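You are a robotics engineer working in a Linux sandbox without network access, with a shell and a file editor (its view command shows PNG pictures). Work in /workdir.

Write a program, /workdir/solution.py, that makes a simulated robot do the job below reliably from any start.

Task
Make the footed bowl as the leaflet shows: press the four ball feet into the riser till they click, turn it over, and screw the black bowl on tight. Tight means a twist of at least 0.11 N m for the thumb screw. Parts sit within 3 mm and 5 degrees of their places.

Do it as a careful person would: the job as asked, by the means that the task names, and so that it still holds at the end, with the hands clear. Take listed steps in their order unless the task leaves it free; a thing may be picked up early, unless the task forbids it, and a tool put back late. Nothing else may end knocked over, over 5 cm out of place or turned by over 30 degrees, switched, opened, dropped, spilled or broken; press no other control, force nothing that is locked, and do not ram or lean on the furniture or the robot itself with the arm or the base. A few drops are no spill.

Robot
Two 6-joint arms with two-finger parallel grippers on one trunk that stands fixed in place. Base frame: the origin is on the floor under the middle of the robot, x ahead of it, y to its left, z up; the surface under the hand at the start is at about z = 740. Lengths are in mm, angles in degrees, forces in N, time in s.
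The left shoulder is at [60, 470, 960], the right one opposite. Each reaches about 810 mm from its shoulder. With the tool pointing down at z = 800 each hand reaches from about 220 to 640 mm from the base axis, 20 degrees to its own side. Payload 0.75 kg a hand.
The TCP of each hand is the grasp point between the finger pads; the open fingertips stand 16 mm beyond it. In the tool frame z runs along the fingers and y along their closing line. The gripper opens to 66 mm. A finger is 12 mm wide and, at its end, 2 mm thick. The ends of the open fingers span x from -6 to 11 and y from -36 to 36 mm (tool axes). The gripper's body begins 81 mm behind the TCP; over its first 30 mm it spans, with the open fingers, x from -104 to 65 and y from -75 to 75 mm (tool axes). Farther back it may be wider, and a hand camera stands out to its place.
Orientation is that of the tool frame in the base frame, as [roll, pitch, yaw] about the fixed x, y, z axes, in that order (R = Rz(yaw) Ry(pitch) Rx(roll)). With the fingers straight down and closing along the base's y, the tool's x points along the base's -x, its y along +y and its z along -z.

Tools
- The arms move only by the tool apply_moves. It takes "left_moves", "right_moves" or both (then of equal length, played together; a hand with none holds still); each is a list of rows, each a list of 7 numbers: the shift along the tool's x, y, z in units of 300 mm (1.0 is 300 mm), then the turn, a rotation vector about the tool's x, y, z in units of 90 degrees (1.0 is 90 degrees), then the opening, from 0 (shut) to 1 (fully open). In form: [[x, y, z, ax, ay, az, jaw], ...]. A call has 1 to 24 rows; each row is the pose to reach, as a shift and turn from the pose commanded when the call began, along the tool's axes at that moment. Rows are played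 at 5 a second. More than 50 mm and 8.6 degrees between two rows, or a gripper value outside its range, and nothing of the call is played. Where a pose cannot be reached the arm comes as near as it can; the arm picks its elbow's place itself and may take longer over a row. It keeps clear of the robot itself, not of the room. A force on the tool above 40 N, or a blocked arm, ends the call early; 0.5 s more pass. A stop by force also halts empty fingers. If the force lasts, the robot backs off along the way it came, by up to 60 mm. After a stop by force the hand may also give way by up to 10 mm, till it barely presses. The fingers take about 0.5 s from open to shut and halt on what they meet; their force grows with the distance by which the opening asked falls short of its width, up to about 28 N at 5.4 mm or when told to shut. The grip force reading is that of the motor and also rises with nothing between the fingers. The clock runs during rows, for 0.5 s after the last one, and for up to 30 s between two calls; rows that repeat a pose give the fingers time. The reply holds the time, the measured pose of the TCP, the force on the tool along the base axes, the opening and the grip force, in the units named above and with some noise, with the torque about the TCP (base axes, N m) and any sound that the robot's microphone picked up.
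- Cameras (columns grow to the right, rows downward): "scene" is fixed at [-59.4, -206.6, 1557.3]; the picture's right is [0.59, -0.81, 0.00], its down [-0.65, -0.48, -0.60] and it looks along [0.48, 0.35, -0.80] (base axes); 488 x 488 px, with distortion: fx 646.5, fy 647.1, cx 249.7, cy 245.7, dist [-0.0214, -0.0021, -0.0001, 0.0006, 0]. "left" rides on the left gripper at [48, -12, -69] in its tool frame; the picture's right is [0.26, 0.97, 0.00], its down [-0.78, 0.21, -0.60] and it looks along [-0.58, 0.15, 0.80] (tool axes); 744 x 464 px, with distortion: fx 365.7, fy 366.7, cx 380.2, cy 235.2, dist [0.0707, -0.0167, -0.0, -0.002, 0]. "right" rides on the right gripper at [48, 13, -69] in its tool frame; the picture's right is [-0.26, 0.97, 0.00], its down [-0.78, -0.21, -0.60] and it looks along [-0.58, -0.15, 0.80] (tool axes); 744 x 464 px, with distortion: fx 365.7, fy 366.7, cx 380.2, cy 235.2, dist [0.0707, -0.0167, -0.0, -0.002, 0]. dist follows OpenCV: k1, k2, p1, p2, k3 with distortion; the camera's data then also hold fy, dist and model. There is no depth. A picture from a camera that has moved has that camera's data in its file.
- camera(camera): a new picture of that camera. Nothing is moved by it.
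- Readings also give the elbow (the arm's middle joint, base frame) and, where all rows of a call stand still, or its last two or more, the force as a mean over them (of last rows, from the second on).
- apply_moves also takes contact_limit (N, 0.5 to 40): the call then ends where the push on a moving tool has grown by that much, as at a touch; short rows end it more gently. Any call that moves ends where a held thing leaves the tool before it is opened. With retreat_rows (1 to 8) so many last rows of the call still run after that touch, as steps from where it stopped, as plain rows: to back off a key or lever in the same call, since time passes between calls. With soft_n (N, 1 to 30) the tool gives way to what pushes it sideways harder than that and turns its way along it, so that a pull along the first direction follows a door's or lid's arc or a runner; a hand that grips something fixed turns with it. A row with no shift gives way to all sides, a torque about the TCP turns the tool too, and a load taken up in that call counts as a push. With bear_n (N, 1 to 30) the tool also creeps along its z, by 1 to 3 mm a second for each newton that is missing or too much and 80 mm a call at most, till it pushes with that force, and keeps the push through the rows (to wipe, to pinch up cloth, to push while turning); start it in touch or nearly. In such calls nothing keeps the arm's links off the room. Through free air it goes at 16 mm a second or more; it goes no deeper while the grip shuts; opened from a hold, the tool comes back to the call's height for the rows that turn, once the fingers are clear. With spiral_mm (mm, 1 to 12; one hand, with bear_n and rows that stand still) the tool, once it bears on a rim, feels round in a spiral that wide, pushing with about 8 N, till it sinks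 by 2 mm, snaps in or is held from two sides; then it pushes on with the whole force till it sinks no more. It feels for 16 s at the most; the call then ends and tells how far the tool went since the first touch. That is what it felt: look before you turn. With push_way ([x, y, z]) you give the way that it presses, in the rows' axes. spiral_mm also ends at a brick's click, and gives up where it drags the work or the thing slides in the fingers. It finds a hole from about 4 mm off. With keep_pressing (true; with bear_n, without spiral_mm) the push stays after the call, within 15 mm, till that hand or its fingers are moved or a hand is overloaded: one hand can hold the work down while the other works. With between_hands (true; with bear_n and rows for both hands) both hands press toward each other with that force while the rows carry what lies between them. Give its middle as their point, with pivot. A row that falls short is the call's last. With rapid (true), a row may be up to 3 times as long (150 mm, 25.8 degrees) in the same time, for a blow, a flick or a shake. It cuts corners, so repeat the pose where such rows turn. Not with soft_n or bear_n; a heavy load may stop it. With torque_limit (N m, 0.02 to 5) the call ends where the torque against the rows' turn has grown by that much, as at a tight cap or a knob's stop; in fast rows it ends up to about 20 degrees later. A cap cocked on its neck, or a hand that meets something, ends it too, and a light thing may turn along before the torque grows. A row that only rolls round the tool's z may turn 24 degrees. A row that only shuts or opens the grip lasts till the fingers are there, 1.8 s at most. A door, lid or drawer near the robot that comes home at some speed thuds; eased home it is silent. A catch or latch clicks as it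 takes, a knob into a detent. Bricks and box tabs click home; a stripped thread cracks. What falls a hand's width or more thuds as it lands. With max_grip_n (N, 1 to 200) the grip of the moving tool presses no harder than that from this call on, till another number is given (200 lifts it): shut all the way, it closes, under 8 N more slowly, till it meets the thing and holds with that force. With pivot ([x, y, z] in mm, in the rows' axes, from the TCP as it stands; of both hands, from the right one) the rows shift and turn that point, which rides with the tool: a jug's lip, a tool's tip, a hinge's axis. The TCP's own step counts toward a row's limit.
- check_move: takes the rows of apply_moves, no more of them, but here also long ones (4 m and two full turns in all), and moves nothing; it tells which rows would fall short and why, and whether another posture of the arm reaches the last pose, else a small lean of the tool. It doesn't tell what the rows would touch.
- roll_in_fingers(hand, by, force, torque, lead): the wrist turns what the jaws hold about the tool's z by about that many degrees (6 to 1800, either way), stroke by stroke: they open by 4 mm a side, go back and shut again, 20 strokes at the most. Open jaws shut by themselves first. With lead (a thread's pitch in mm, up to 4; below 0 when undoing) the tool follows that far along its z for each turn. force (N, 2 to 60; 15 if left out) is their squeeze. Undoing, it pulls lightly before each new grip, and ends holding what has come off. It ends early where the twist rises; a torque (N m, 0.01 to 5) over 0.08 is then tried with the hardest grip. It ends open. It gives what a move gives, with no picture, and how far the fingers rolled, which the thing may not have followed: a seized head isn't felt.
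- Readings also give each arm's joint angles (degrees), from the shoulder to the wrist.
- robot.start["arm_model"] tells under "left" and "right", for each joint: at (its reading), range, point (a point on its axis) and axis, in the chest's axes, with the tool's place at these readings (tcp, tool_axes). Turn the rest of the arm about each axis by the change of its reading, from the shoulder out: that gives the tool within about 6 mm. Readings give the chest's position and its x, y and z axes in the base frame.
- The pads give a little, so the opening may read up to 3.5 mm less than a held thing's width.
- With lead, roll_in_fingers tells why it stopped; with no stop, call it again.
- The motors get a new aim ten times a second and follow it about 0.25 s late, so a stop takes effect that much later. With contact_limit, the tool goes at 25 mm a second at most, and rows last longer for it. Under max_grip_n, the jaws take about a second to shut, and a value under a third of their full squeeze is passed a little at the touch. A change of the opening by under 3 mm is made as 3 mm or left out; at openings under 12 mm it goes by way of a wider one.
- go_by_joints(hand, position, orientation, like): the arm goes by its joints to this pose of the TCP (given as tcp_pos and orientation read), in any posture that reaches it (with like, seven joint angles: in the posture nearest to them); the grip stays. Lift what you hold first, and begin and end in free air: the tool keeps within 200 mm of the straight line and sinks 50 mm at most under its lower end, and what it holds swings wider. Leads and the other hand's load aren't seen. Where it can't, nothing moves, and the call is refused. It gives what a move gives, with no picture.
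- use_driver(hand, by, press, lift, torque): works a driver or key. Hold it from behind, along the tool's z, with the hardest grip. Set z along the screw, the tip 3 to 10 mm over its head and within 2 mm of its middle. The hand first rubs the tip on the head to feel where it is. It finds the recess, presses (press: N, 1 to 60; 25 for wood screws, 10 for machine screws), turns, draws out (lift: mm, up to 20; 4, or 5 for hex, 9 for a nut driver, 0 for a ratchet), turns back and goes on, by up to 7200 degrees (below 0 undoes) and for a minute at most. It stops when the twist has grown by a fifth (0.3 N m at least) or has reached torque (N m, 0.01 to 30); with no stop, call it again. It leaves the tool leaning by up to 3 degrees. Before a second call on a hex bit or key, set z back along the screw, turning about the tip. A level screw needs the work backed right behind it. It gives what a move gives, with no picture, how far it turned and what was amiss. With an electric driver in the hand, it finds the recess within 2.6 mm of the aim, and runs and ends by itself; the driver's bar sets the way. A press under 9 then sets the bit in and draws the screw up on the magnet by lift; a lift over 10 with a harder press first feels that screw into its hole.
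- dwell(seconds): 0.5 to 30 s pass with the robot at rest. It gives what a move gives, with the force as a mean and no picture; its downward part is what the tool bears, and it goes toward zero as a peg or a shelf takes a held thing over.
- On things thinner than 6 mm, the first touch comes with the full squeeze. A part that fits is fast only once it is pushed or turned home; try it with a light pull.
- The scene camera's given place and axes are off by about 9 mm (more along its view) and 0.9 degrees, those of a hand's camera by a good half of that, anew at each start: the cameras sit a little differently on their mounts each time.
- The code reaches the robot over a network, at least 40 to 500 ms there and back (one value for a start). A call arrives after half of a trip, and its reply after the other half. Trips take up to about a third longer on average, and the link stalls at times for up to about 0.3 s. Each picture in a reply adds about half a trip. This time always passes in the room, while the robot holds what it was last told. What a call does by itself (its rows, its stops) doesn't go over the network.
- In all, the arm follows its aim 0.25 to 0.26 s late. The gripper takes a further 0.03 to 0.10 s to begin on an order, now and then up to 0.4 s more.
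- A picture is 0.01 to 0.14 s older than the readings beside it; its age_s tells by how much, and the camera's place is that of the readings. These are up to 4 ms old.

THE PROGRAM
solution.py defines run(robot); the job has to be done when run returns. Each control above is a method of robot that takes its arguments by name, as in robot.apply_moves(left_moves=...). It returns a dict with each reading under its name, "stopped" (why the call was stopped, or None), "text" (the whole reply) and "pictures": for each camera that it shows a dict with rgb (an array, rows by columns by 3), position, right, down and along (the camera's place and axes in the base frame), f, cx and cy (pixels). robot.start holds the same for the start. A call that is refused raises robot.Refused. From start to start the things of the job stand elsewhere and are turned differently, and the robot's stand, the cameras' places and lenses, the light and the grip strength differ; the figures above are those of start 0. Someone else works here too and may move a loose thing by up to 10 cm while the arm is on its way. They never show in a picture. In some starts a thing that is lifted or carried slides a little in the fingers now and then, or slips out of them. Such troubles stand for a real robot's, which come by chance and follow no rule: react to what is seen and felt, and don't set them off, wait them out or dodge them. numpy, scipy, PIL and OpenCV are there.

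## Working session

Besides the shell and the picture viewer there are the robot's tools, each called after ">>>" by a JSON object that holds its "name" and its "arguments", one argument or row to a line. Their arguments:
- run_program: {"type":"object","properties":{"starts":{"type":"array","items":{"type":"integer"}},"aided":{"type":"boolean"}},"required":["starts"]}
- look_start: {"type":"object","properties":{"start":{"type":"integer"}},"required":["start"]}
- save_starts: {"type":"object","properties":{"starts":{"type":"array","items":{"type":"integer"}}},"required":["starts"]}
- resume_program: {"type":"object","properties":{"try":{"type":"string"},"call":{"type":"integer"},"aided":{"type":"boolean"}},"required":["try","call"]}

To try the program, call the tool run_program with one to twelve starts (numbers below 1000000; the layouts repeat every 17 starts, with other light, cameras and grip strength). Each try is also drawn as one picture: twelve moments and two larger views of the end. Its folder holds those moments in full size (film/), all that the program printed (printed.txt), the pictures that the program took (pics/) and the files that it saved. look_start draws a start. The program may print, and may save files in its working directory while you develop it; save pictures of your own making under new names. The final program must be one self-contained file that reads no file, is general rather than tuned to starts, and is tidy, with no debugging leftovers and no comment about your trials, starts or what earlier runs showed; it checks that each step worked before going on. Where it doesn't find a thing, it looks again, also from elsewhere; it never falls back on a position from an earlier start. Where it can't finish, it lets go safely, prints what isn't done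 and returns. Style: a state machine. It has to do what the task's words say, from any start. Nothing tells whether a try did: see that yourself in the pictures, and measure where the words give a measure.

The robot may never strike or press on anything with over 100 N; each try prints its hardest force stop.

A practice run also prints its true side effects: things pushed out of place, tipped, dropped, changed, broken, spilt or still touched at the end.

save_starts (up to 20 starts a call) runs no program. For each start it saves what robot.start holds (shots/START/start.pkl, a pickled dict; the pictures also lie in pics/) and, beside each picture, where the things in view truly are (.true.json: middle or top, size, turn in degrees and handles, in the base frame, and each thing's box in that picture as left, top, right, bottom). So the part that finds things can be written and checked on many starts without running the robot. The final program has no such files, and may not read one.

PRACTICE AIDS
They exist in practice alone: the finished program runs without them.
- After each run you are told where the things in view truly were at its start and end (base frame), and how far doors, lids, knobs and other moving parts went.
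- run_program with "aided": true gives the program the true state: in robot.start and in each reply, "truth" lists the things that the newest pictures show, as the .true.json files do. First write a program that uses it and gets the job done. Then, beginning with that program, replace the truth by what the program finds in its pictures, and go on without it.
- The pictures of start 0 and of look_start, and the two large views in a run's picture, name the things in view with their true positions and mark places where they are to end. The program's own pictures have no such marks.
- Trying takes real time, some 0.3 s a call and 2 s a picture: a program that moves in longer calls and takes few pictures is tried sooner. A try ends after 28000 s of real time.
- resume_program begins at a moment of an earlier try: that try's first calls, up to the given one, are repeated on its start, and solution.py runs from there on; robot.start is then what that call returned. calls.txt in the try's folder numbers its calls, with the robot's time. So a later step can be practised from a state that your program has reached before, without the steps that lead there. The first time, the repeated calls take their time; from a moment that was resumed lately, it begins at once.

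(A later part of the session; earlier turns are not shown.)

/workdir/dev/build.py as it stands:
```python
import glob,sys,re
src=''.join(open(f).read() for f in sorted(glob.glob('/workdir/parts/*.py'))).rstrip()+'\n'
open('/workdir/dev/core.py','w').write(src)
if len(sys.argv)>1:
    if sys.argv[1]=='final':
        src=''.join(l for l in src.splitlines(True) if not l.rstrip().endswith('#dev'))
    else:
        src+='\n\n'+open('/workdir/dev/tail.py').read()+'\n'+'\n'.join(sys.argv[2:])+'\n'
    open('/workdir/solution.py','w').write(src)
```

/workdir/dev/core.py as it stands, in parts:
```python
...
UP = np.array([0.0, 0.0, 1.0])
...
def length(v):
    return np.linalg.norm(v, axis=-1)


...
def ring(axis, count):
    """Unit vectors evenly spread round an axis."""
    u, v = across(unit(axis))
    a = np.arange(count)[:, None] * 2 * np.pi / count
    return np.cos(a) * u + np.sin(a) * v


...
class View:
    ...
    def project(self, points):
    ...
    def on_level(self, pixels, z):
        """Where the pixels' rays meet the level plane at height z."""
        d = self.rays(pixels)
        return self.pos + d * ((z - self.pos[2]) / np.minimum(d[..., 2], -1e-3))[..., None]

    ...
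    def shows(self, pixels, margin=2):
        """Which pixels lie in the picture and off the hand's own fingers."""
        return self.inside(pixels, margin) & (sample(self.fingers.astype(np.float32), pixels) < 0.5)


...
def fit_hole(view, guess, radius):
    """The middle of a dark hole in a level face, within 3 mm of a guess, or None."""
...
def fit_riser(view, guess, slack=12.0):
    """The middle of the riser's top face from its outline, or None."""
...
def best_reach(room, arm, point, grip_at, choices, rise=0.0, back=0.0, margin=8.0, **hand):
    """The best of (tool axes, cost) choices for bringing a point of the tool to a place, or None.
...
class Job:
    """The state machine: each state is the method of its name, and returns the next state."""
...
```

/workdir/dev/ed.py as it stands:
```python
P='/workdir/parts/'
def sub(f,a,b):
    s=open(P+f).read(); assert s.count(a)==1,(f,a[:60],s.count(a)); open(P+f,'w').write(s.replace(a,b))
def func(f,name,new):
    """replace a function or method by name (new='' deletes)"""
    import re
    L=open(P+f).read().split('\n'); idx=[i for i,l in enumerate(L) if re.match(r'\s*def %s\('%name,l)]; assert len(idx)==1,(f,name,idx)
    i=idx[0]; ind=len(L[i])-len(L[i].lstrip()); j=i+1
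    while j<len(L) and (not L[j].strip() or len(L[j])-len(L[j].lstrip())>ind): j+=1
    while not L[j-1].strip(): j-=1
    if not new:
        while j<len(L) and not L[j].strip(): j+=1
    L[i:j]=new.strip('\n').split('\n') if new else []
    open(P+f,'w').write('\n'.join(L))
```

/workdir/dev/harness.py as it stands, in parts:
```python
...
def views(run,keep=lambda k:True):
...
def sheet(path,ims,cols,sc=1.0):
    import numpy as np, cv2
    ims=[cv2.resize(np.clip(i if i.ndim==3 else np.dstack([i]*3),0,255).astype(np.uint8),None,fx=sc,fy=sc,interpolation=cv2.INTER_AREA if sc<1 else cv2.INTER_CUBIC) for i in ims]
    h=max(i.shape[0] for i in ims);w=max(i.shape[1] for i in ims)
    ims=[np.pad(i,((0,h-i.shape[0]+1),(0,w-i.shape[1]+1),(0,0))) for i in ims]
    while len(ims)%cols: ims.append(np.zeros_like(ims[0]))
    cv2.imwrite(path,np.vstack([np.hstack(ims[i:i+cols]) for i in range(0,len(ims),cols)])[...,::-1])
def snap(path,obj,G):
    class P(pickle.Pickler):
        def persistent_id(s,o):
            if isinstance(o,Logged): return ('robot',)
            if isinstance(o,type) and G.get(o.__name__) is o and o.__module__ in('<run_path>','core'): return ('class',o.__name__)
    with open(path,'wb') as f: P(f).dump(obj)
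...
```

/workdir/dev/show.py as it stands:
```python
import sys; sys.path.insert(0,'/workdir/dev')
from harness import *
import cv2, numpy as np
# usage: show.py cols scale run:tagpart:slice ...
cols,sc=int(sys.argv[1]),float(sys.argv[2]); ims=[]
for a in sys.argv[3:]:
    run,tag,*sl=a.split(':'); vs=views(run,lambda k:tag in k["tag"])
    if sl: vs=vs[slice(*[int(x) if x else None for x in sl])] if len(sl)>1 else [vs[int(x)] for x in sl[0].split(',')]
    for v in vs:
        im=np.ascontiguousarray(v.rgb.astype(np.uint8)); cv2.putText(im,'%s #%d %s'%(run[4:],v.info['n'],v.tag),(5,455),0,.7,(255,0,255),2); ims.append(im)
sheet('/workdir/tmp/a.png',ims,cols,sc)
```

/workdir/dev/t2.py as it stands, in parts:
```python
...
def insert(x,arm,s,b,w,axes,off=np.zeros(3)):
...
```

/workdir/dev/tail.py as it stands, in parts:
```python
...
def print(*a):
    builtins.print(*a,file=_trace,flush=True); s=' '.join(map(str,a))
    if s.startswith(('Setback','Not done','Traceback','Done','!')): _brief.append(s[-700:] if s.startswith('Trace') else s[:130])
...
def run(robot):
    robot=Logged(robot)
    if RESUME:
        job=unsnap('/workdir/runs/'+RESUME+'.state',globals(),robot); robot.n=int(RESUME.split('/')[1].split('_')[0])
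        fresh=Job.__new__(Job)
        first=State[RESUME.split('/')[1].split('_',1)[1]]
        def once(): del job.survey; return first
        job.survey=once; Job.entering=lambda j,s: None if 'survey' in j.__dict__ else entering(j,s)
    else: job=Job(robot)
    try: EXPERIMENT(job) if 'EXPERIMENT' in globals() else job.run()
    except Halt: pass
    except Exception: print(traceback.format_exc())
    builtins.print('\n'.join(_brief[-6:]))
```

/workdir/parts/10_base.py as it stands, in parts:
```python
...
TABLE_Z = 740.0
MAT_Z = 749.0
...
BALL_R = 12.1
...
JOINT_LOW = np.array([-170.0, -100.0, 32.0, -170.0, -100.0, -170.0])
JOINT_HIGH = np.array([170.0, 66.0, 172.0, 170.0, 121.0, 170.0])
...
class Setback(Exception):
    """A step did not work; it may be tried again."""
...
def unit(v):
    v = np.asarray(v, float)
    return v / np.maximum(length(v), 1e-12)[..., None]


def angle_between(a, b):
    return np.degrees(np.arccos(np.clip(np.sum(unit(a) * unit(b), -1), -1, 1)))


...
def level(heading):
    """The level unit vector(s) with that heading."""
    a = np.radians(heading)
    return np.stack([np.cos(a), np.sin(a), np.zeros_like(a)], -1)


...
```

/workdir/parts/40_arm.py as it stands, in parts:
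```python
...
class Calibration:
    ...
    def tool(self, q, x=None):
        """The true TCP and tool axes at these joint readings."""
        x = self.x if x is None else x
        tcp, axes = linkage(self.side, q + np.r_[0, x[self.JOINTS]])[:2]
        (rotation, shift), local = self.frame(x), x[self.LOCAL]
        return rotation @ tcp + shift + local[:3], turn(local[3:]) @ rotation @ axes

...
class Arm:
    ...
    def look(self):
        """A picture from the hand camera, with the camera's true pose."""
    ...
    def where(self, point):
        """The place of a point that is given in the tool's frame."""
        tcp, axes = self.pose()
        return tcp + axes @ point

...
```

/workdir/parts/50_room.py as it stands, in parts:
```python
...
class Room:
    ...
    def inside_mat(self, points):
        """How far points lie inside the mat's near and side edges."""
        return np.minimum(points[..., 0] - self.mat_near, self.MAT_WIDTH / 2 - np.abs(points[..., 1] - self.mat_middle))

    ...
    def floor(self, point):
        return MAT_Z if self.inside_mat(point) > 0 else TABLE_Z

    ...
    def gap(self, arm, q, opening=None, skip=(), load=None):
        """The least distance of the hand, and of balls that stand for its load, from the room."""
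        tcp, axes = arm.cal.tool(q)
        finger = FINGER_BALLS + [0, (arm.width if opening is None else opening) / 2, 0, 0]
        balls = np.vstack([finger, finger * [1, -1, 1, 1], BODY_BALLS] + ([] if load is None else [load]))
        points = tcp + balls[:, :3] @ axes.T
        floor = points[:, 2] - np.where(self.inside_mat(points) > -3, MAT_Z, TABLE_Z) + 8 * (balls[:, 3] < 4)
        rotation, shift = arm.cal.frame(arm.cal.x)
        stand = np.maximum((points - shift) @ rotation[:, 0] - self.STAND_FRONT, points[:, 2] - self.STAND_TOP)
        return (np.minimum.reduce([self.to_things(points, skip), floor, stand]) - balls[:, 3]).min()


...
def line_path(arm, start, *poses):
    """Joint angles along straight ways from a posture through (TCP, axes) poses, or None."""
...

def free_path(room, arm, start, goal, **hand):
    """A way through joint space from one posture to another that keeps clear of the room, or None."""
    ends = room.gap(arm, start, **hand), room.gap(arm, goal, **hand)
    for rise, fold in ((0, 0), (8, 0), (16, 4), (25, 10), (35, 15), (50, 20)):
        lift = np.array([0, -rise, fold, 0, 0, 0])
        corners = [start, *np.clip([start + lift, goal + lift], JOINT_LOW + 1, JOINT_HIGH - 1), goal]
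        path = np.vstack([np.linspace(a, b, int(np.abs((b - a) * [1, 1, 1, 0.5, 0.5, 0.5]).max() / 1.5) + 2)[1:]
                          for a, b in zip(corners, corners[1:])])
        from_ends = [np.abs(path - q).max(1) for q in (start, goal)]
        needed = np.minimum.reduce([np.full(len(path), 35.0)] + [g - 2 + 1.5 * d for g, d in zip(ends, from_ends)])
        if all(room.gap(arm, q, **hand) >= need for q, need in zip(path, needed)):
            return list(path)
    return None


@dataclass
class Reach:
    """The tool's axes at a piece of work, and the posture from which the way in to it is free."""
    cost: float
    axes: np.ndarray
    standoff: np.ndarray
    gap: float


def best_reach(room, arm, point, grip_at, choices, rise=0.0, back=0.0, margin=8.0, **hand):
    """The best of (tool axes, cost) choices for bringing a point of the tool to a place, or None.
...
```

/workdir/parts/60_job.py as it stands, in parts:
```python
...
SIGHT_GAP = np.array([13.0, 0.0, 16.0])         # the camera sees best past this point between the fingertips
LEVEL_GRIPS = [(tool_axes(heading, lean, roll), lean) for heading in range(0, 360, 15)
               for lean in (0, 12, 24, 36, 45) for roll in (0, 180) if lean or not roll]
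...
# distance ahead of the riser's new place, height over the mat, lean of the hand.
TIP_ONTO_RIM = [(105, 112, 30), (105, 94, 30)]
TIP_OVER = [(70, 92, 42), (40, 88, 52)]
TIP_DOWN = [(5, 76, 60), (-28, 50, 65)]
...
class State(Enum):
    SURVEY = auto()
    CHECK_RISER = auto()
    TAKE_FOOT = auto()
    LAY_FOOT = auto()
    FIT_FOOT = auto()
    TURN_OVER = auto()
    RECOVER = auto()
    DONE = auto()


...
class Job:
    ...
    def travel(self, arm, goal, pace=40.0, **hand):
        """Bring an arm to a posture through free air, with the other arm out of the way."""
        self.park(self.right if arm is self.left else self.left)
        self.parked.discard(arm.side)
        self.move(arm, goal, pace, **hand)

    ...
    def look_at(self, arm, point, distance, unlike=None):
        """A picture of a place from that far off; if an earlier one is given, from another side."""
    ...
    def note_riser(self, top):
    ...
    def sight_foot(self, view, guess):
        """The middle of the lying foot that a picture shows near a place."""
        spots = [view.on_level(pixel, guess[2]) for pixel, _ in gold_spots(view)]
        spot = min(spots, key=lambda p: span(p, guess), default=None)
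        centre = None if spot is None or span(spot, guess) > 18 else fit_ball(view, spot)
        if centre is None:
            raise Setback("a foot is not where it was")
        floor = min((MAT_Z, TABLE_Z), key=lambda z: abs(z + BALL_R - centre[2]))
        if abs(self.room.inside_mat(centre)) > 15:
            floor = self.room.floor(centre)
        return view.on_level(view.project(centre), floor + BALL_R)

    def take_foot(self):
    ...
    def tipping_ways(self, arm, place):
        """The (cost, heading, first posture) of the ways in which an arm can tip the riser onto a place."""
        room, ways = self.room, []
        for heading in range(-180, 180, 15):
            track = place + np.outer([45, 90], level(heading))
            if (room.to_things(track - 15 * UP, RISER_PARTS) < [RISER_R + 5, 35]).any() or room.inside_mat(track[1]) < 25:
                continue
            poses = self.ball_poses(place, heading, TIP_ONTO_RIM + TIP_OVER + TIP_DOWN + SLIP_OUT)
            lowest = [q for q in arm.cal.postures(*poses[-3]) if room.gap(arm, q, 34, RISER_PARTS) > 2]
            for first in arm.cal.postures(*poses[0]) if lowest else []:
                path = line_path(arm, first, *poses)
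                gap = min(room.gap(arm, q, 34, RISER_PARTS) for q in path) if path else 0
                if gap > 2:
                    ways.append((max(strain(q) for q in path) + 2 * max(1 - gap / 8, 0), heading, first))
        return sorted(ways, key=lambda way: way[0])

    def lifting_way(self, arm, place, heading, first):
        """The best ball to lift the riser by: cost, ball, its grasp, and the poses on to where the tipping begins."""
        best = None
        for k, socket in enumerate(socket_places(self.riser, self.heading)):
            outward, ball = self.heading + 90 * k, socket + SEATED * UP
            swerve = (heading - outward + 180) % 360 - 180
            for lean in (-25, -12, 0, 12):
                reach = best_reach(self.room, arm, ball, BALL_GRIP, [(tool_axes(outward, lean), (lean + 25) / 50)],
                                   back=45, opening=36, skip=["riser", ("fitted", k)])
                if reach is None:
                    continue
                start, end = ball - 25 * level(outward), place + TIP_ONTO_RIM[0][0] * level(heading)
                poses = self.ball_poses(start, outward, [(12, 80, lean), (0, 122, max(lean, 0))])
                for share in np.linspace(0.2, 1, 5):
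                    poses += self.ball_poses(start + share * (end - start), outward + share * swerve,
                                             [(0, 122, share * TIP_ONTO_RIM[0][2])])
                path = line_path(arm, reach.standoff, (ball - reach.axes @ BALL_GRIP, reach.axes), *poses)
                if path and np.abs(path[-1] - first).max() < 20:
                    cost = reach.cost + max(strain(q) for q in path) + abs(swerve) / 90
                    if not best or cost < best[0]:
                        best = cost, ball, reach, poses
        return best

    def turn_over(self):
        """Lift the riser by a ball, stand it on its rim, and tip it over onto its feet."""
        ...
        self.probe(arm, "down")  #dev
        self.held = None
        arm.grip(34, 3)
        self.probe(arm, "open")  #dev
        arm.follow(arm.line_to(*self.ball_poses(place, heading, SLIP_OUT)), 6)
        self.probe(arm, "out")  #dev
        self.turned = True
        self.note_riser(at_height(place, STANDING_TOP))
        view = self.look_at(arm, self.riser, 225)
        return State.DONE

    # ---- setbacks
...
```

View /workdir/start0/pics/000_scene.png

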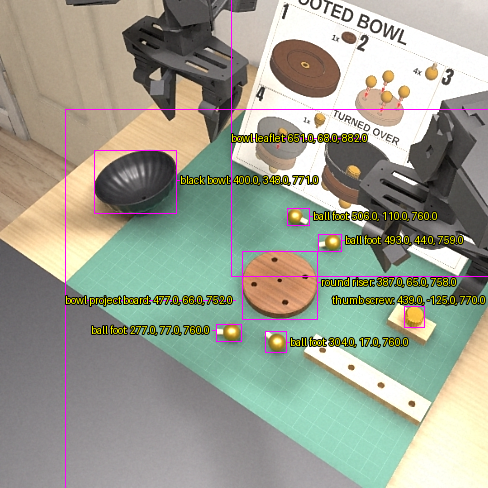

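View /workdir/runs/016_start0/film.png

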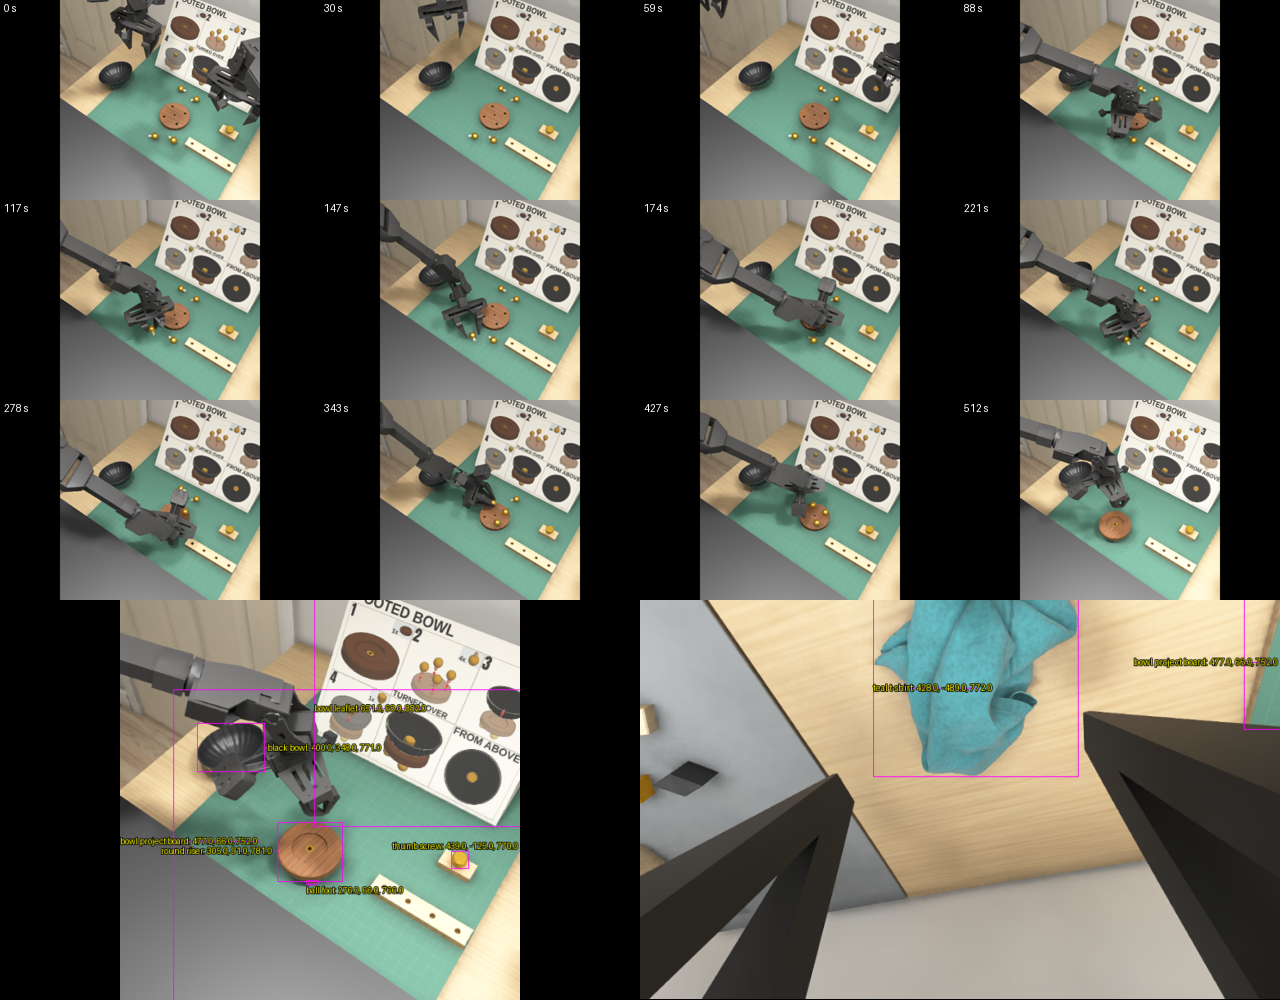

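```bash
cd /workdir; tail -22 runs/016_start0/trace.txt | cut -c1-220; tail -30 runs/016_start0/printed.txt | cut -c1-250; cat shots/0/pics/*scene.true.json | head -c 2500
```

```text
-- LAY_FOOT #244 t394
   lay at [490.  200.  761.1] cost 1.3 lean 12 tilt 81 heading 31
-- TAKE_FOOT #251 t408
foot [487.4 201.6 761.1] tilt 84 heading 29 score 1.8 left fit lean 34 gap 9.7 cost 0.9
   held at [5.5 0.2 8.4] 23.0 True
   in hand [5.7 0.1 8.5] [5.4 0.1 8.9] alpha 50.4 side 0.7 score 2.5
-- FIT_FOOT #267 t436
   socket [361.1 118.  767. ] [359.8 118.4 767. ] gap 20.9 cost 0.2
   socket [359.8 118.4 767. ] [359.7 118.2 767. ] gap 20.9 cost 0.2
   in after 1 [ 0.5  1.3 -5.2]
   pushed 6 True [  0.4  -1.3 -11.1]
-- CHECK_RISER #286 t463
riser [386.8  89.6 767. ] 45.5 [ True  True  True  True] True
-- TURN_OVER #289 t471
   tip onto [306.8 109.6 754. ] -135 cost 1.0 ball [360.1  62.5 778. ] lean 12
   . gripped #297 [363.   60.8 780.1] F [-0.3  0.8  2.5] w 22.8 [([385.0, 61.0, 758.0], 0, -87.0)]
   . hanging #300 [232.   35.7 867.4] F [ 2.7 -2.8 -2. ] w 22.8 [([237.0, 16.0, 825.0], 42, -79.0)]
   . on rim #302 [233.6  36.7 839.7] F [ 0.  -1.1  0.3] w 22.8 [([239.0, 17.0, 798.0], 42, -79.0)]
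   . over #304 [277.3  72.6 846.1] F [-0.1 -1.   9.7] w 22.8 [([264.0, 39.0, 803.0], 73, -58.0)]
   . down #306 [328.4 126.6 802.2] F [-2.3  1.3  4.2] w 22.6 [([288.0, 75.0, 799.0], 145, -18.0)]
   . open #308 [327.5 126.7 799.9] F [-1.3  1.2  1.1] w 33.7 [([291.0, 73.0, 798.0], 147, -10.0)]
   . out #310 [375.7 179.3 827. ] F [ 2.4 -1.1 -1.9] w 33.7 [([305.0, 91.0, 781.0], 180, -5.0)]

{"time_s": 0.0, "things": [{"name": "round riser", "centre": [387.0, 65.0, 758.0], "size": [110.0, 110.0, 18.0], "yaw": -89.0, "tilt": 0, "foot_top_z": [749.0, 767.0], "box": [242, 251, 317, 319]}, {"name": "black bowl", "centre": [400.0, 348.0, 771.0], "size": [136.0, 136.0, 50.0], "yaw": -84.0, "tilt": 14, "foot_top_z": [729.0, 813.0], "box": [94, 150, 176, 213]}, {"name": "ball foot", "centre": [506.0, 110.0, 760.0], "size": [25.0, 25.0, 34.0], "yaw": -142.0, "tilt": 81, "foot_top_z": [742.0, 778.0], "box": [287, 208, 309, 225]}, {"name": "ball foot", "centre": [493.0, 44.0, 759.0], "size": [25.0, 25.0, 34.0], "yaw": 54.0, "tilt": 66, "foot_top_z": [736.0, 782.0], "box": [318, 234, 341, 251]}, {"name": "ball foot", "centre": [304.0, 17.0, 760.0], "size": [25.0, 25.0, 34.0], "yaw": 138.0, "tilt": 81, "foot_top_z": [742.0, 778.0], "box": [265, 331, 286, 352]}, {"name": "ball foot", "centre": [277.0, 77.0, 760.0], "size": [25.0, 25.0, 34.0], "yaw": 179.0, "tilt": 81, "foot_top_z": [742.0, 778.0], "box": [216, 324, 241, 341]}, {"name": "thumb screw", "centre": [439.0, -125.0, 770.0], "size": [26.0, 26.0, 34.0], "yaw": -89.0, "tilt": 180, "foot_top_z": [753.0, 787.0], "box": [404, 306, 424, 327]}, {"name": "bowl project board", "centre": [477.0, 66.0, 752.0], "size": [535.0, 560.0, 25.0], "yaw": -89.0, "tilt": 0, "foot_top_z": [740.0, 765.0], "box": [65, 109, 501, 496]}, {"name": "bowl leaflet",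 "centre": [651.0, 68.0, 882.0], "size": [420.0, 193.0, 265.0], "yaw": -89.0, "tilt": 0, "foot_top_z": [749.0, 1014.0], "box": [231, -5, 501, 276]}, {"name": "teal t-shirt", "centre": [428.0, -489.0, 772.0], "corners": [[306.0, -468.0, 741.0], [395.0, -577.0, 758.0], [537.0, -504.0, 769.0], [414.0, -379.0, 753.0]], "top_z": 838.0, "own_corners": [[403.0, -516.0, 741.0], [413.0, -457.0, 741.0], [398.0, -398.0, 741.0], [472.0, -533.0, 741.0]], "lies_open": 0.19, "neck": [443.0, -465.0, 801.0]}]}
```

```bash
cd /workdir; python3 dev/build.py; cat > tmp/q.py <<'E'
import sys; sys.path.insert(0,'/workdir/dev')
from harness import *
import numpy as np
from core import *
ims=[]
for run in ('016_start0','016_start2'):
    vs=views(run,lambda k:'sweep' in k['tag'] or 'turn_over' in k['tag'] and 'look_at' in k['tag'])
    best=[]
    for v in vs:
        b=[t for t in v.truth if t['name']=='black bowl']
        if b:
            bx=b[0]['box']; 
            if bx[0]>0 and bx[1]>0 and bx[2]<744 and bx[3]<400: best.append((bx[2]-bx[0],v))
    best.sort(key=lambda o:-o[0]); ims+=[best[0][1].rgb, vs[-1].rgb]
sheet('tmp/a.png',ims,2,1.0)
E
python3 tmp/q.py
```

```text
Traceback (most recent call last):
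  File "/workdir/tmp/q.py", line 12, in <module>
    bx=b[0]['box'];
       ~~~~^^^^^^^
KeyError: 'box'
```

View /workdir/tmp/a.png

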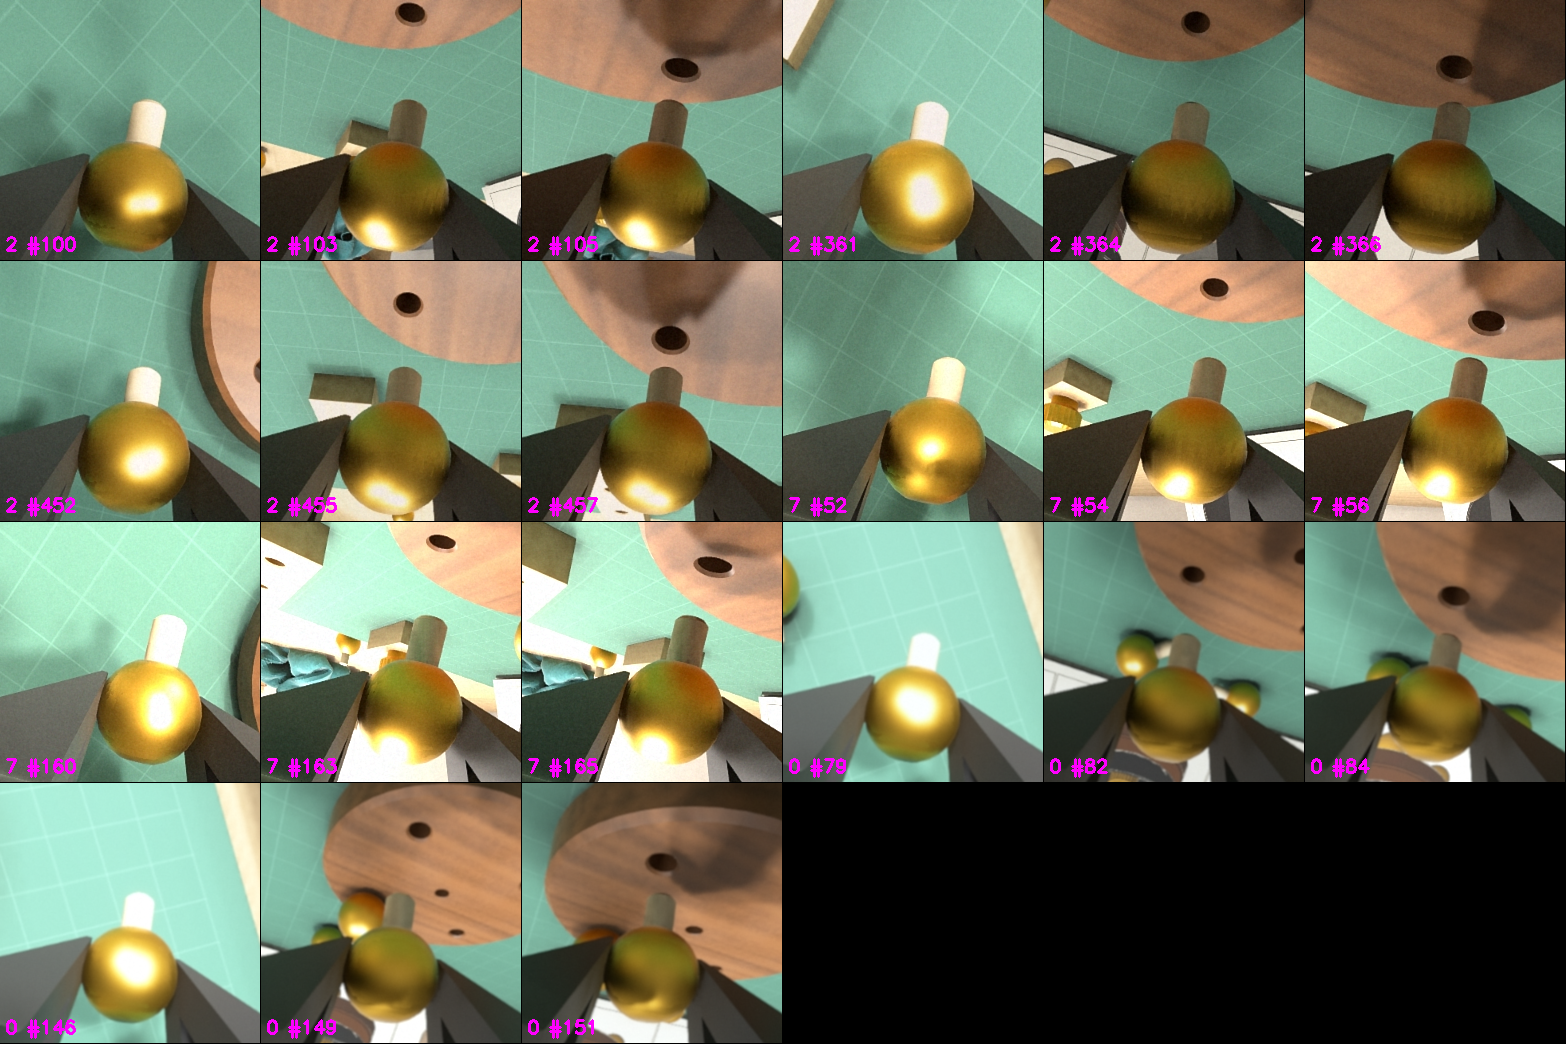

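```bash
cd /workdir; cat > tmp/q.py <<'E'
import sys; sys.path.insert(0,'/workdir/dev')
from harness import *
import numpy as np
from core import *
ims=[]
for run in ('016_start0','016_start2'):
    vs=views(run,lambda k:'sweep' in k['tag'] or 'turn_over' in k['tag'] and 'look_at' in k['tag'])
    best=[]
    for v in vs:
        b=[t for t in v.truth if t['name']=='black bowl']
        if b:
            c=np.array(b[0]['centre']); px=v.project(c+[0,0,25]+68*ring(UP,12))
            best.append((v.shows(px).sum()-length(c-v.pos)/100,v))
    best.sort(key=lambda o:-o[0]); ims+=[best[0][1].rgb, vs[-1].rgb]
sheet('tmp/a.png',ims,2,1.0)
E
python3 tmp/q.py
```

```text
(no output)
```

View /workdir/tmp/a.png

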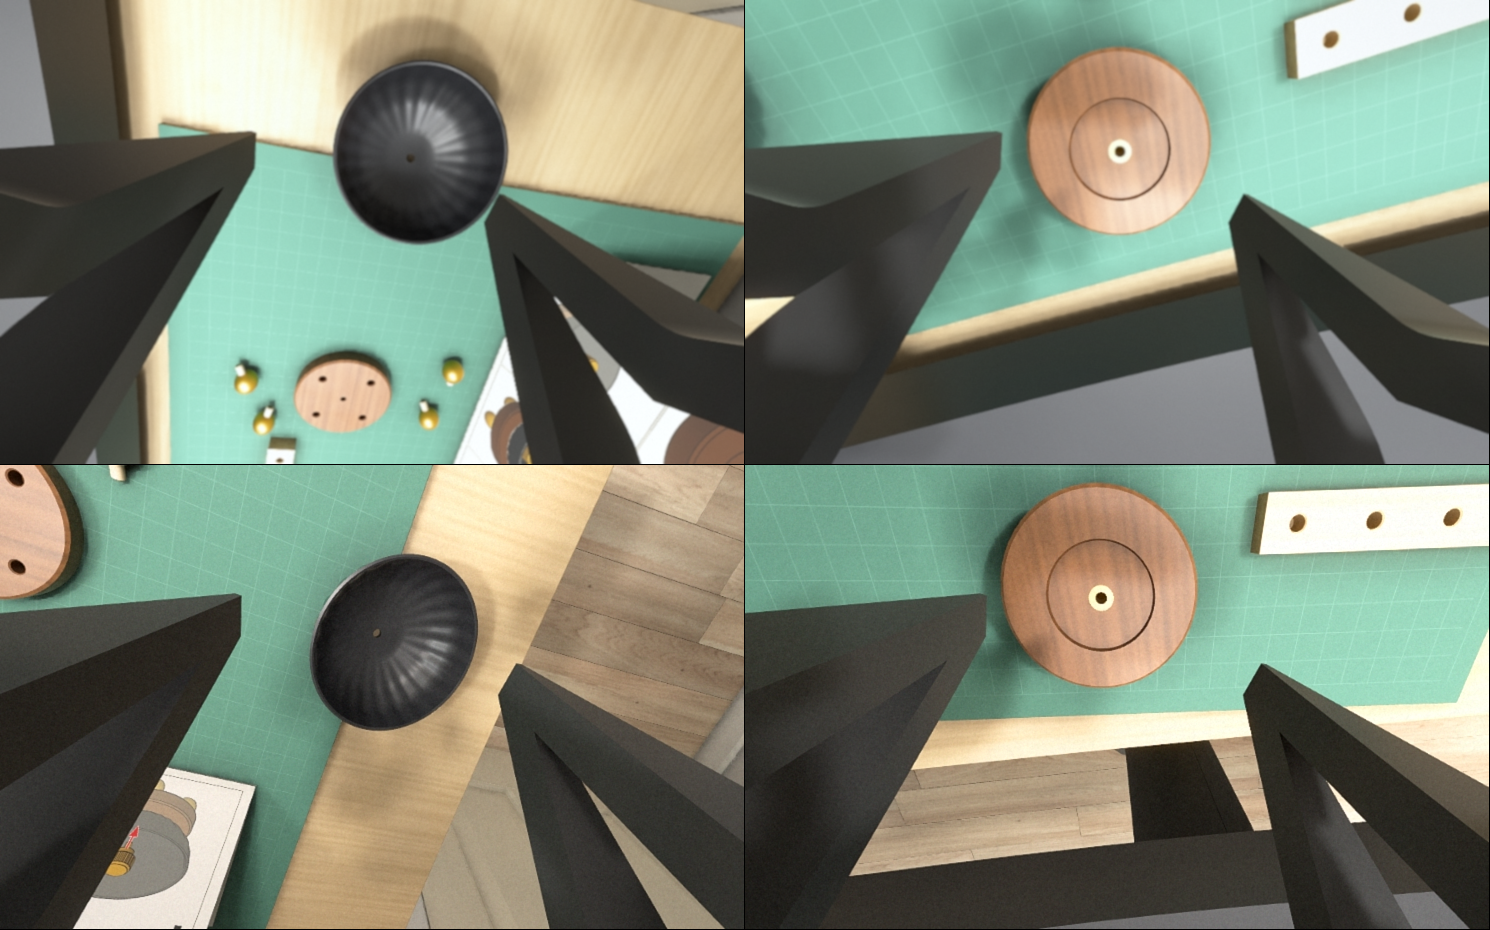

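```bash
cd /workdir; cat > tmp/e.py <<'E'
import sys; sys.path.insert(0,'/workdir/dev')
from ed import *
J='60_job.py'
sub(J,"""TIP_ONTO_RIM = [(105, 112, 30), (105, 94, 30)]
TIP_OVER = [(70, 92, 42), (40, 88, 52)]""","""TIP_ONTO_RIM = [(64, 120, 55), (62, 97, 57)]
TIP_OVER = [(46, 91, 58), (28, 84, 59)]""")
sub(J,"track = place + np.outer([45, 90], level(heading))","track = place + np.outer([30, 75], level(heading))")
sub(J,"(lean + 25) / 50)]","(lean + 25) / 30)]")
sub(J,"""        view = self.look_at(arm, self.riser, 225)
        return State.DONE
""","""        return State.CHECK_TOP

    def check_top(self):
        \"\"\"See that the riser stands on its feet, and measure it.\"\"\"
        view = self.look_at(self.left, self.riser, 225)
        top = fit_riser(view, self.riser, 45.0)
        if top is None:
            raise Setback("the riser does not stand on its feet")
        self.note_riser(top)
        print("top", top, fit_hole(view, top - 2 * UP, 3.0))  #dev
        return State.TAKE_BOWL
""")
sub(J,"    RECOVER = auto()","    CHECK_TOP = auto()\n    TAKE_BOWL = auto()\n    RECOVER = auto()")
E
python3 tmp/e.py; cat > tmp/exp.txt <<'E'
def EXPERIMENT(job):
    job.turn_over(); job.check_top(); snap('%03d_TAKE_BOWL.state'%job.robot.n,job,globals())
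    rim=job.room.things['bowl'][0]; arm=job.left
    v=job.look_at(arm,rim,200); v=job.look_at(arm,rim,200,v)
    sight=unit(SIGHT_GAP-arm.cal.mount)
    for target,d,a in ((rim-25*UP,200,arm),(job.riser,190,arm),(job.room.things['screw'][0]-10*UP,150,job.right)):
        for want in (75,55) if a is arm else (70,50,10):
            sight=unit(SIGHT_GAP-a.cal.mount)
            ch=[(ax,abs(angle_between(ax@sight,-UP)-want)/5) for ax,l in LEVEL_GRIPS]
            r=best_reach(job.room,a,target,a.cal.mount+d*sight,ch,margin=15,opening=66)
            if r: job.travel(a,r.standoff); a.look()
E
python3 dev/build.py dev 'RESUME="016_start0/289_TURN_OVER"' "$(cat tmp/exp.txt)"
```

```text
(no output)
```

>>> {"name": "resume_program", "arguments": {
  "try": "016_start0",
  "call": 289,
  "aided": true
}}

```text
start 0: the program ran to its end; ended at 511 s after 23 calls; force stops 0; side effects: none; picture: runs/017_start0/film.png
truly, at the start (base frame, mm): round riser middle [387.0, 65.0, 758.0], turned -89.0 degrees; black bowl middle [400.0, 348.0, 771.0], turned -84.0 degrees; ball foot middle [506.0, 110.0, 760.0], turned -142.0 degrees; ball foot middle [493.0, 44.0, 759.0], turned 54.0 degrees; ball foot middle [304.0, 17.0, 760.0], turned 138.0 degrees; ball foot middle [277.0, 77.0, 760.0], turned 179.0 degrees; thumb screw middle [439.0, -125.0, 770.0], turned -89.0 degrees; bowl project board middle [477.0, 66.0, 752.0], turned -89.0 degrees; bowl leaflet middle [651.0, 68.0, 882.0], turned -89.0 degrees; teal t-shirt middle [428.0, -489.0, 772.0], its own corners (two of the hem, then the upper outer ends) [[403.0, -516.0, 741.0], [413.0, -457.0, 741.0], [398.0, -398.0, 741.0], [472.0, -533.0, 741.0]], the middle of its top edge [443.0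, -465.0, 801.0], 19% lying open
truly, at the end (base frame, mm): round riser middle [346.0, 68.0, 781.0], turned -4.0 degrees; black bowl middle [400.0, 348.0, 771.0], turned -84.0 degrees; ball foot middle [317.0, 43.0, 766.0], turned 168.0 degrees; thumb screw middle [439.0, -125.0, 770.0], turned -89.0 degrees; bowl project board middle [477.0, 66.0, 752.0], turned -89.0 degrees; teal t-shirt middle [428.0, -489.0, 772.0], its own corners (two of the hem, then the upper outer ends) [[403.0, -516.0, 741.0], [413.0, -457.0, 741.0], [398.0, -398.0, 741.0], [472.0, -533.0, 741.0]], the middle of its top edge [443.0, -465.0, 801.0], 19% lying open; bowl leaflet middle [651.0, 68.0, 882.0], turned -89.0 degrees
Traceback (most recent call last):
  File "solution.py", line 1754, in run
    try: EXPERIMENT(job) if 'EXPERIMENT' in globals() else job.run()
         ~~~~~~~~~~^^^^^
  File "solution.py", line 1761, in EXPERIMENT
    job.turn_over(); job.check_top(); snap('%03d_TAKE_BOWL.state'%job.robot.n,job,globals())
                                      ~~~~^^^^^^^^^^^^^^^^^^^^^^^^^^^^^^^^^^^^^^^^^^^^^^^^^^
  File "/workdir/dev/harness.py", line 49, in snap
    with open(path,'wb') as f: P(f).dump(obj)
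                               ~~~~~~~~~^^^^^
AttributeError: Can't get local object 'run.<locals>.once'
```

```bash
cd /workdir; cat runs/017_start0/trace.txt | head -12 | cut -c1-200; python3 - <<'E'
s=open('/workdir/dev/tail.py').read()
s=s.replace("        job.survey=once; Job.entering","        if 'EXPERIMENT' not in globals(): job.survey=once\n        Job.entering")
open('/workdir/dev/tail.py','w').write(s)
E
python3 dev/build.py dev 'RESUME="016_start0/289_TURN_OVER"' "$(cat tmp/exp.txt)"
```

```text
   tip onto [346.8  89.6 754. ] -135 cost 1.9 ball [360.1  62.5 778. ] lean 12
   . gripped #297 [360.4  63.4 779. ] F [ 1.5 -1.8 -0.1] w 22.8 [([383.0, 62.0, 758.0], 0, -89.0)]
   . hanging #300 [300.5  44.4 868.3] F [-1.1  0.2  0. ] w 22.8 [([294.0, 13.0, 825.0], 67, -65.0)]
   . on rim #302 [301.3  45.5 845.8] F [-1.5  0.2  2.3] w 22.8 [([295.0, 13.0, 803.0], 69, -64.0)]
   . over #304 [331.3  66.  840.7] F [-1.1  1.2  9. ] w 22.8 [([312.0, 25.0, 804.0], 90, -43.0)]
   . down #306 [367.1 107.  800.7] F [-1.2  0.8  0.9] w 22.4 [([331.0, 52.0, 799.0], 146, -12.0)]
   . open #308 [367.2 108.  798.9] F [-3.5  1.   1.1] w 33.5 [([332.0, 54.0, 798.0], 149, -11.0)]
   . out #310 [414.6 159.1 826.2] F [ 1.  -1.  -2.2] w 33.5 [([346.0, 68.0, 781.0], 180, -4.0)]
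top [349.1  96.4 790.1] [349.3  96.2 788.1]
Traceback (most recent call last):
  File "solution.py", line 1754, in run
    try: EXPERIMENT(job) if 'EXPERIMENT' in globals() else job.run()
```

>>> {"name": "resume_program", "arguments": {
  "try": "016_start0",
  "call": 289,
  "aided": true
}}

```text
start 0: the program ran to its end; ended at 523 s after 28 calls; force stops 0; side effects: none; picture: runs/018_start0/film.png
truly, at the start (base frame, mm): round riser middle [387.0, 65.0, 758.0], turned -89.0 degrees; black bowl middle [400.0, 348.0, 771.0], turned -84.0 degrees; ball foot middle [506.0, 110.0, 760.0], turned -142.0 degrees; ball foot middle [493.0, 44.0, 759.0], turned 54.0 degrees; ball foot middle [304.0, 17.0, 760.0], turned 138.0 degrees; ball foot middle [277.0, 77.0, 760.0], turned 179.0 degrees; thumb screw middle [439.0, -125.0, 770.0], turned -89.0 degrees; bowl project board middle [477.0, 66.0, 752.0], turned -89.0 degrees; bowl leaflet middle [651.0, 68.0, 882.0], turned -89.0 degrees; teal t-shirt middle [428.0, -489.0, 772.0], its own corners (two of the hem, then the upper outer ends) [[403.0, -516.0, 741.0], [413.0, -457.0, 741.0], [398.0, -398.0, 741.0], [472.0, -533.0, 741.0]], the middle of its top edge [443.0, -465.0, 801.0], 19% lying open
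truly, at the end (base frame, mm): round riser middle [347.0, 70.0, 781.0], turned -3.0 degrees; black bowl middle [400.0, 348.0, 771.0], turned -84.0 degrees; ball foot middle [318.0, 44.0, 766.0], turned 169.0 degrees; thumb screw middle [439.0, -125.0, 770.0], turned -89.0 degrees; teal t-shirt middle [428.0, -489.0, 772.0], its own corners (two of the hem, then the upper outer ends) [[403.0, -516.0, 741.0], [413.0, -457.0, 741.0], [398.0, -398.0, 741.0], [472.0, -533.0, 741.0]], the middle of its top edge [443.0, -465.0, 801.0], 19% lying open; bowl project board middle [477.0, 66.0, 752.0], turned -89.0 degrees; bowl leaflet middle [651.0, 68.0, 882.0], turned -89.0 degrees
Traceback (most recent call last):
  File "solution.py", line 1755, in run
    try: EXPERIMENT(job) if 'EXPERIMENT' in globals() else job.run()
         ~~~~~~~~~~^^^^^
  File "solution.py", line 1771, in EXPERIMENT
    if r: job.travel(a,r.standoff); a.look()
          ~~~~~~~~~~^^^^^^^^^^^^^^
  File "solution.py", line 1195, in travel
    self.move(arm, goal, pace, **hand)
    ~~~~~~~~~^^^^^^^^^^^^^^^^^^^^^^^^^
  File "solution.py", line 1202, in move
    raise Setback("no free way for the %s arm" % arm.side)
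<run_path>.Setback: no free way for the left arm
```

```bash
cd /workdir; cat > tmp/e.py <<'E'
import sys; sys.path.insert(0,'/workdir/dev')
from ed import *
func('50_room.py','free_path','''
def free_path(room, arm, start, goal, **hand):
    """A way through joint space from one posture to another that keeps clear of the room, or None."""
    def raised(q, up):
        tcp, axes = arm.cal.tool(q)
        return [q] + (up and line_path(arm, q, (tcp + up * UP, axes)) or [])

    ends = room.gap(arm, start, **hand), room.gap(arm, goal, **hand)
    best, widest = None, min(*ends, 8.0) - 2
    for up, rise, fold in ((0, 0, 0), (0, 8, 0), (0, 16, 4), (50, 0, 0), (0, 25, 10), (50, 16, 4), (0, 35, 15),
                           (110, 0, 0), (110, 16, 4), (50, 35, 15), (0, 50, 20), (110, 50, 20)):
        out, back = raised(start, up), raised(goal, up)[::-1]
        lifted = np.clip(np.array([out[-1], back[0]]) + [0, -rise, fold, 0, 0, 0], JOINT_LOW + 1, JOINT_HIGH - 1)
        corners = [*out, *lifted, *back]
        path = np.vstack([np.linspace(a, b, int(np.abs((b - a) * [1, 1, 1, 0.5, 0.5, 0.5]).max() / 1.5) + 2)[1:]
                          for a, b in zip(corners, corners[1:])])
        excused = np.minimum(*(gap - 2 + 1.5 * np.abs(path - q).max(1) for gap, q in zip(ends, (start, goal))))
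        gaps = np.array([room.gap(arm, q, **hand) for q in path])
        narrowest = gaps[gaps < excused].min(initial=35.0)
        if narrowest > widest:
            best, widest = list(path), narrowest
        if widest >= 35:
            break
    return best
''')
sub('50_room.py',"floor = points[:, 2] - np.where(self.inside_mat(points) > -3, MAT_Z, TABLE_Z) + 8 * (balls[:, 3] < 4)",
"floor = points[:, 2] - np.where(self.inside_mat(points) > -5, MAT_Z, TABLE_Z)\n        floor += np.where(balls[:, 3] < 4, 2 * (floor - balls[:, 3]), 0)     # fingertips may work close to it")
sub('60_job.py',"""        floor = min((MAT_Z, TABLE_Z), key=lambda z: abs(z + BALL_R - centre[2]))
        if abs(self.room.inside_mat(centre)) > 15:
            floor = self.room.floor(centre)
        return view.on_level(view.project(centre), floor + BALL_R)
""","""        return view.on_level(view.project(centre), self.room.floor(centre) + BALL_R)
""")
sub('50_room.py',"return MAT_Z if self.inside_mat(point) > 0 else TABLE_Z","return MAT_Z if self.inside_mat(point) > -6 else TABLE_Z")
E
python3 tmp/e.py; cat > tmp/exp.txt <<'E'
def EXPERIMENT(job):
    rim=job.room.things['bowl'][0]; arm=job.left
    v=job.look_at(arm,rim,200); v=job.look_at(arm,rim,200,v)
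    sight=unit(SIGHT_GAP-arm.cal.mount)
    for target,d,a in ((rim-25*UP,200,arm),(job.riser,190,arm),(job.room.things['screw'][0]-10*UP,150,job.right)):
        for want in (75,55) if a is arm else (70,50,10):
            sight=unit(SIGHT_GAP-a.cal.mount)
            ch=[(ax,abs(angle_between(ax@sight,-UP)-want)/5) for ax,l in LEVEL_GRIPS]
            r=best_reach(job.room,a,target,a.cal.mount+d*sight,ch,margin=15,opening=66)
            if r: job.travel(a,r.standoff); a.look()
E
ls runs/018_start0; python3 dev/build.py dev 'RESUME="018_start0/312_TAKE_BOWL"' "$(cat tmp/exp.txt)"
```

```text
312_TAKE_BOWL.state
calls.txt
film
film.png
log.pkl
pics
printed.txt
solution.py
trace.txt
```

>>> {"name": "resume_program", "arguments": {
  "try": "018_start0",
  "call": 312,
  "aided": true
}}

```text
start 0: the program ran to its end; ended at 559 s after 21 calls; force stops 0; side effects: none; picture: runs/019_start0/film.png
truly, at the start (base frame, mm): round riser middle [387.0, 65.0, 758.0], turned -89.0 degrees; black bowl middle [400.0, 348.0, 771.0], turned -84.0 degrees; ball foot middle [506.0, 110.0, 760.0], turned -142.0 degrees; ball foot middle [493.0, 44.0, 759.0], turned 54.0 degrees; ball foot middle [304.0, 17.0, 760.0], turned 138.0 degrees; ball foot middle [277.0, 77.0, 760.0], turned 179.0 degrees; thumb screw middle [439.0, -125.0, 770.0], turned -89.0 degrees; bowl project board middle [477.0, 66.0, 752.0], turned -89.0 degrees; bowl leaflet middle [651.0, 68.0, 882.0], turned -89.0 degrees; teal t-shirt middle [428.0, -489.0, 772.0], its own corners (two of the hem, then the upper outer ends) [[403.0, -516.0, 741.0], [413.0, -457.0, 741.0], [398.0, -398.0, 741.0], [472.0, -533.0, 741.0]], the middle of its top edge [443.0, -465.0, 801.0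], 19% lying open
truly, at the end (base frame, mm): round riser middle [347.0, 70.0, 781.0], turned -3.0 degrees; black bowl middle [400.0, 348.0, 771.0], turned -84.0 degrees; ball foot middle [318.0, 44.0, 766.0], turned 169.0 degrees; ball foot middle [321.0, 98.0, 766.0], turned 138.0 degrees; thumb screw middle [439.0, -125.0, 770.0], turned -89.0 degrees; bowl project board middle [477.0, 66.0, 752.0], turned -89.0 degrees; bowl leaflet middle [651.0, 68.0, 882.0], turned -89.0 degrees
```

```bash
cd /workdir; python3 dev/show.py 3 0.75 019_start0:
```

```text
(no output)
```

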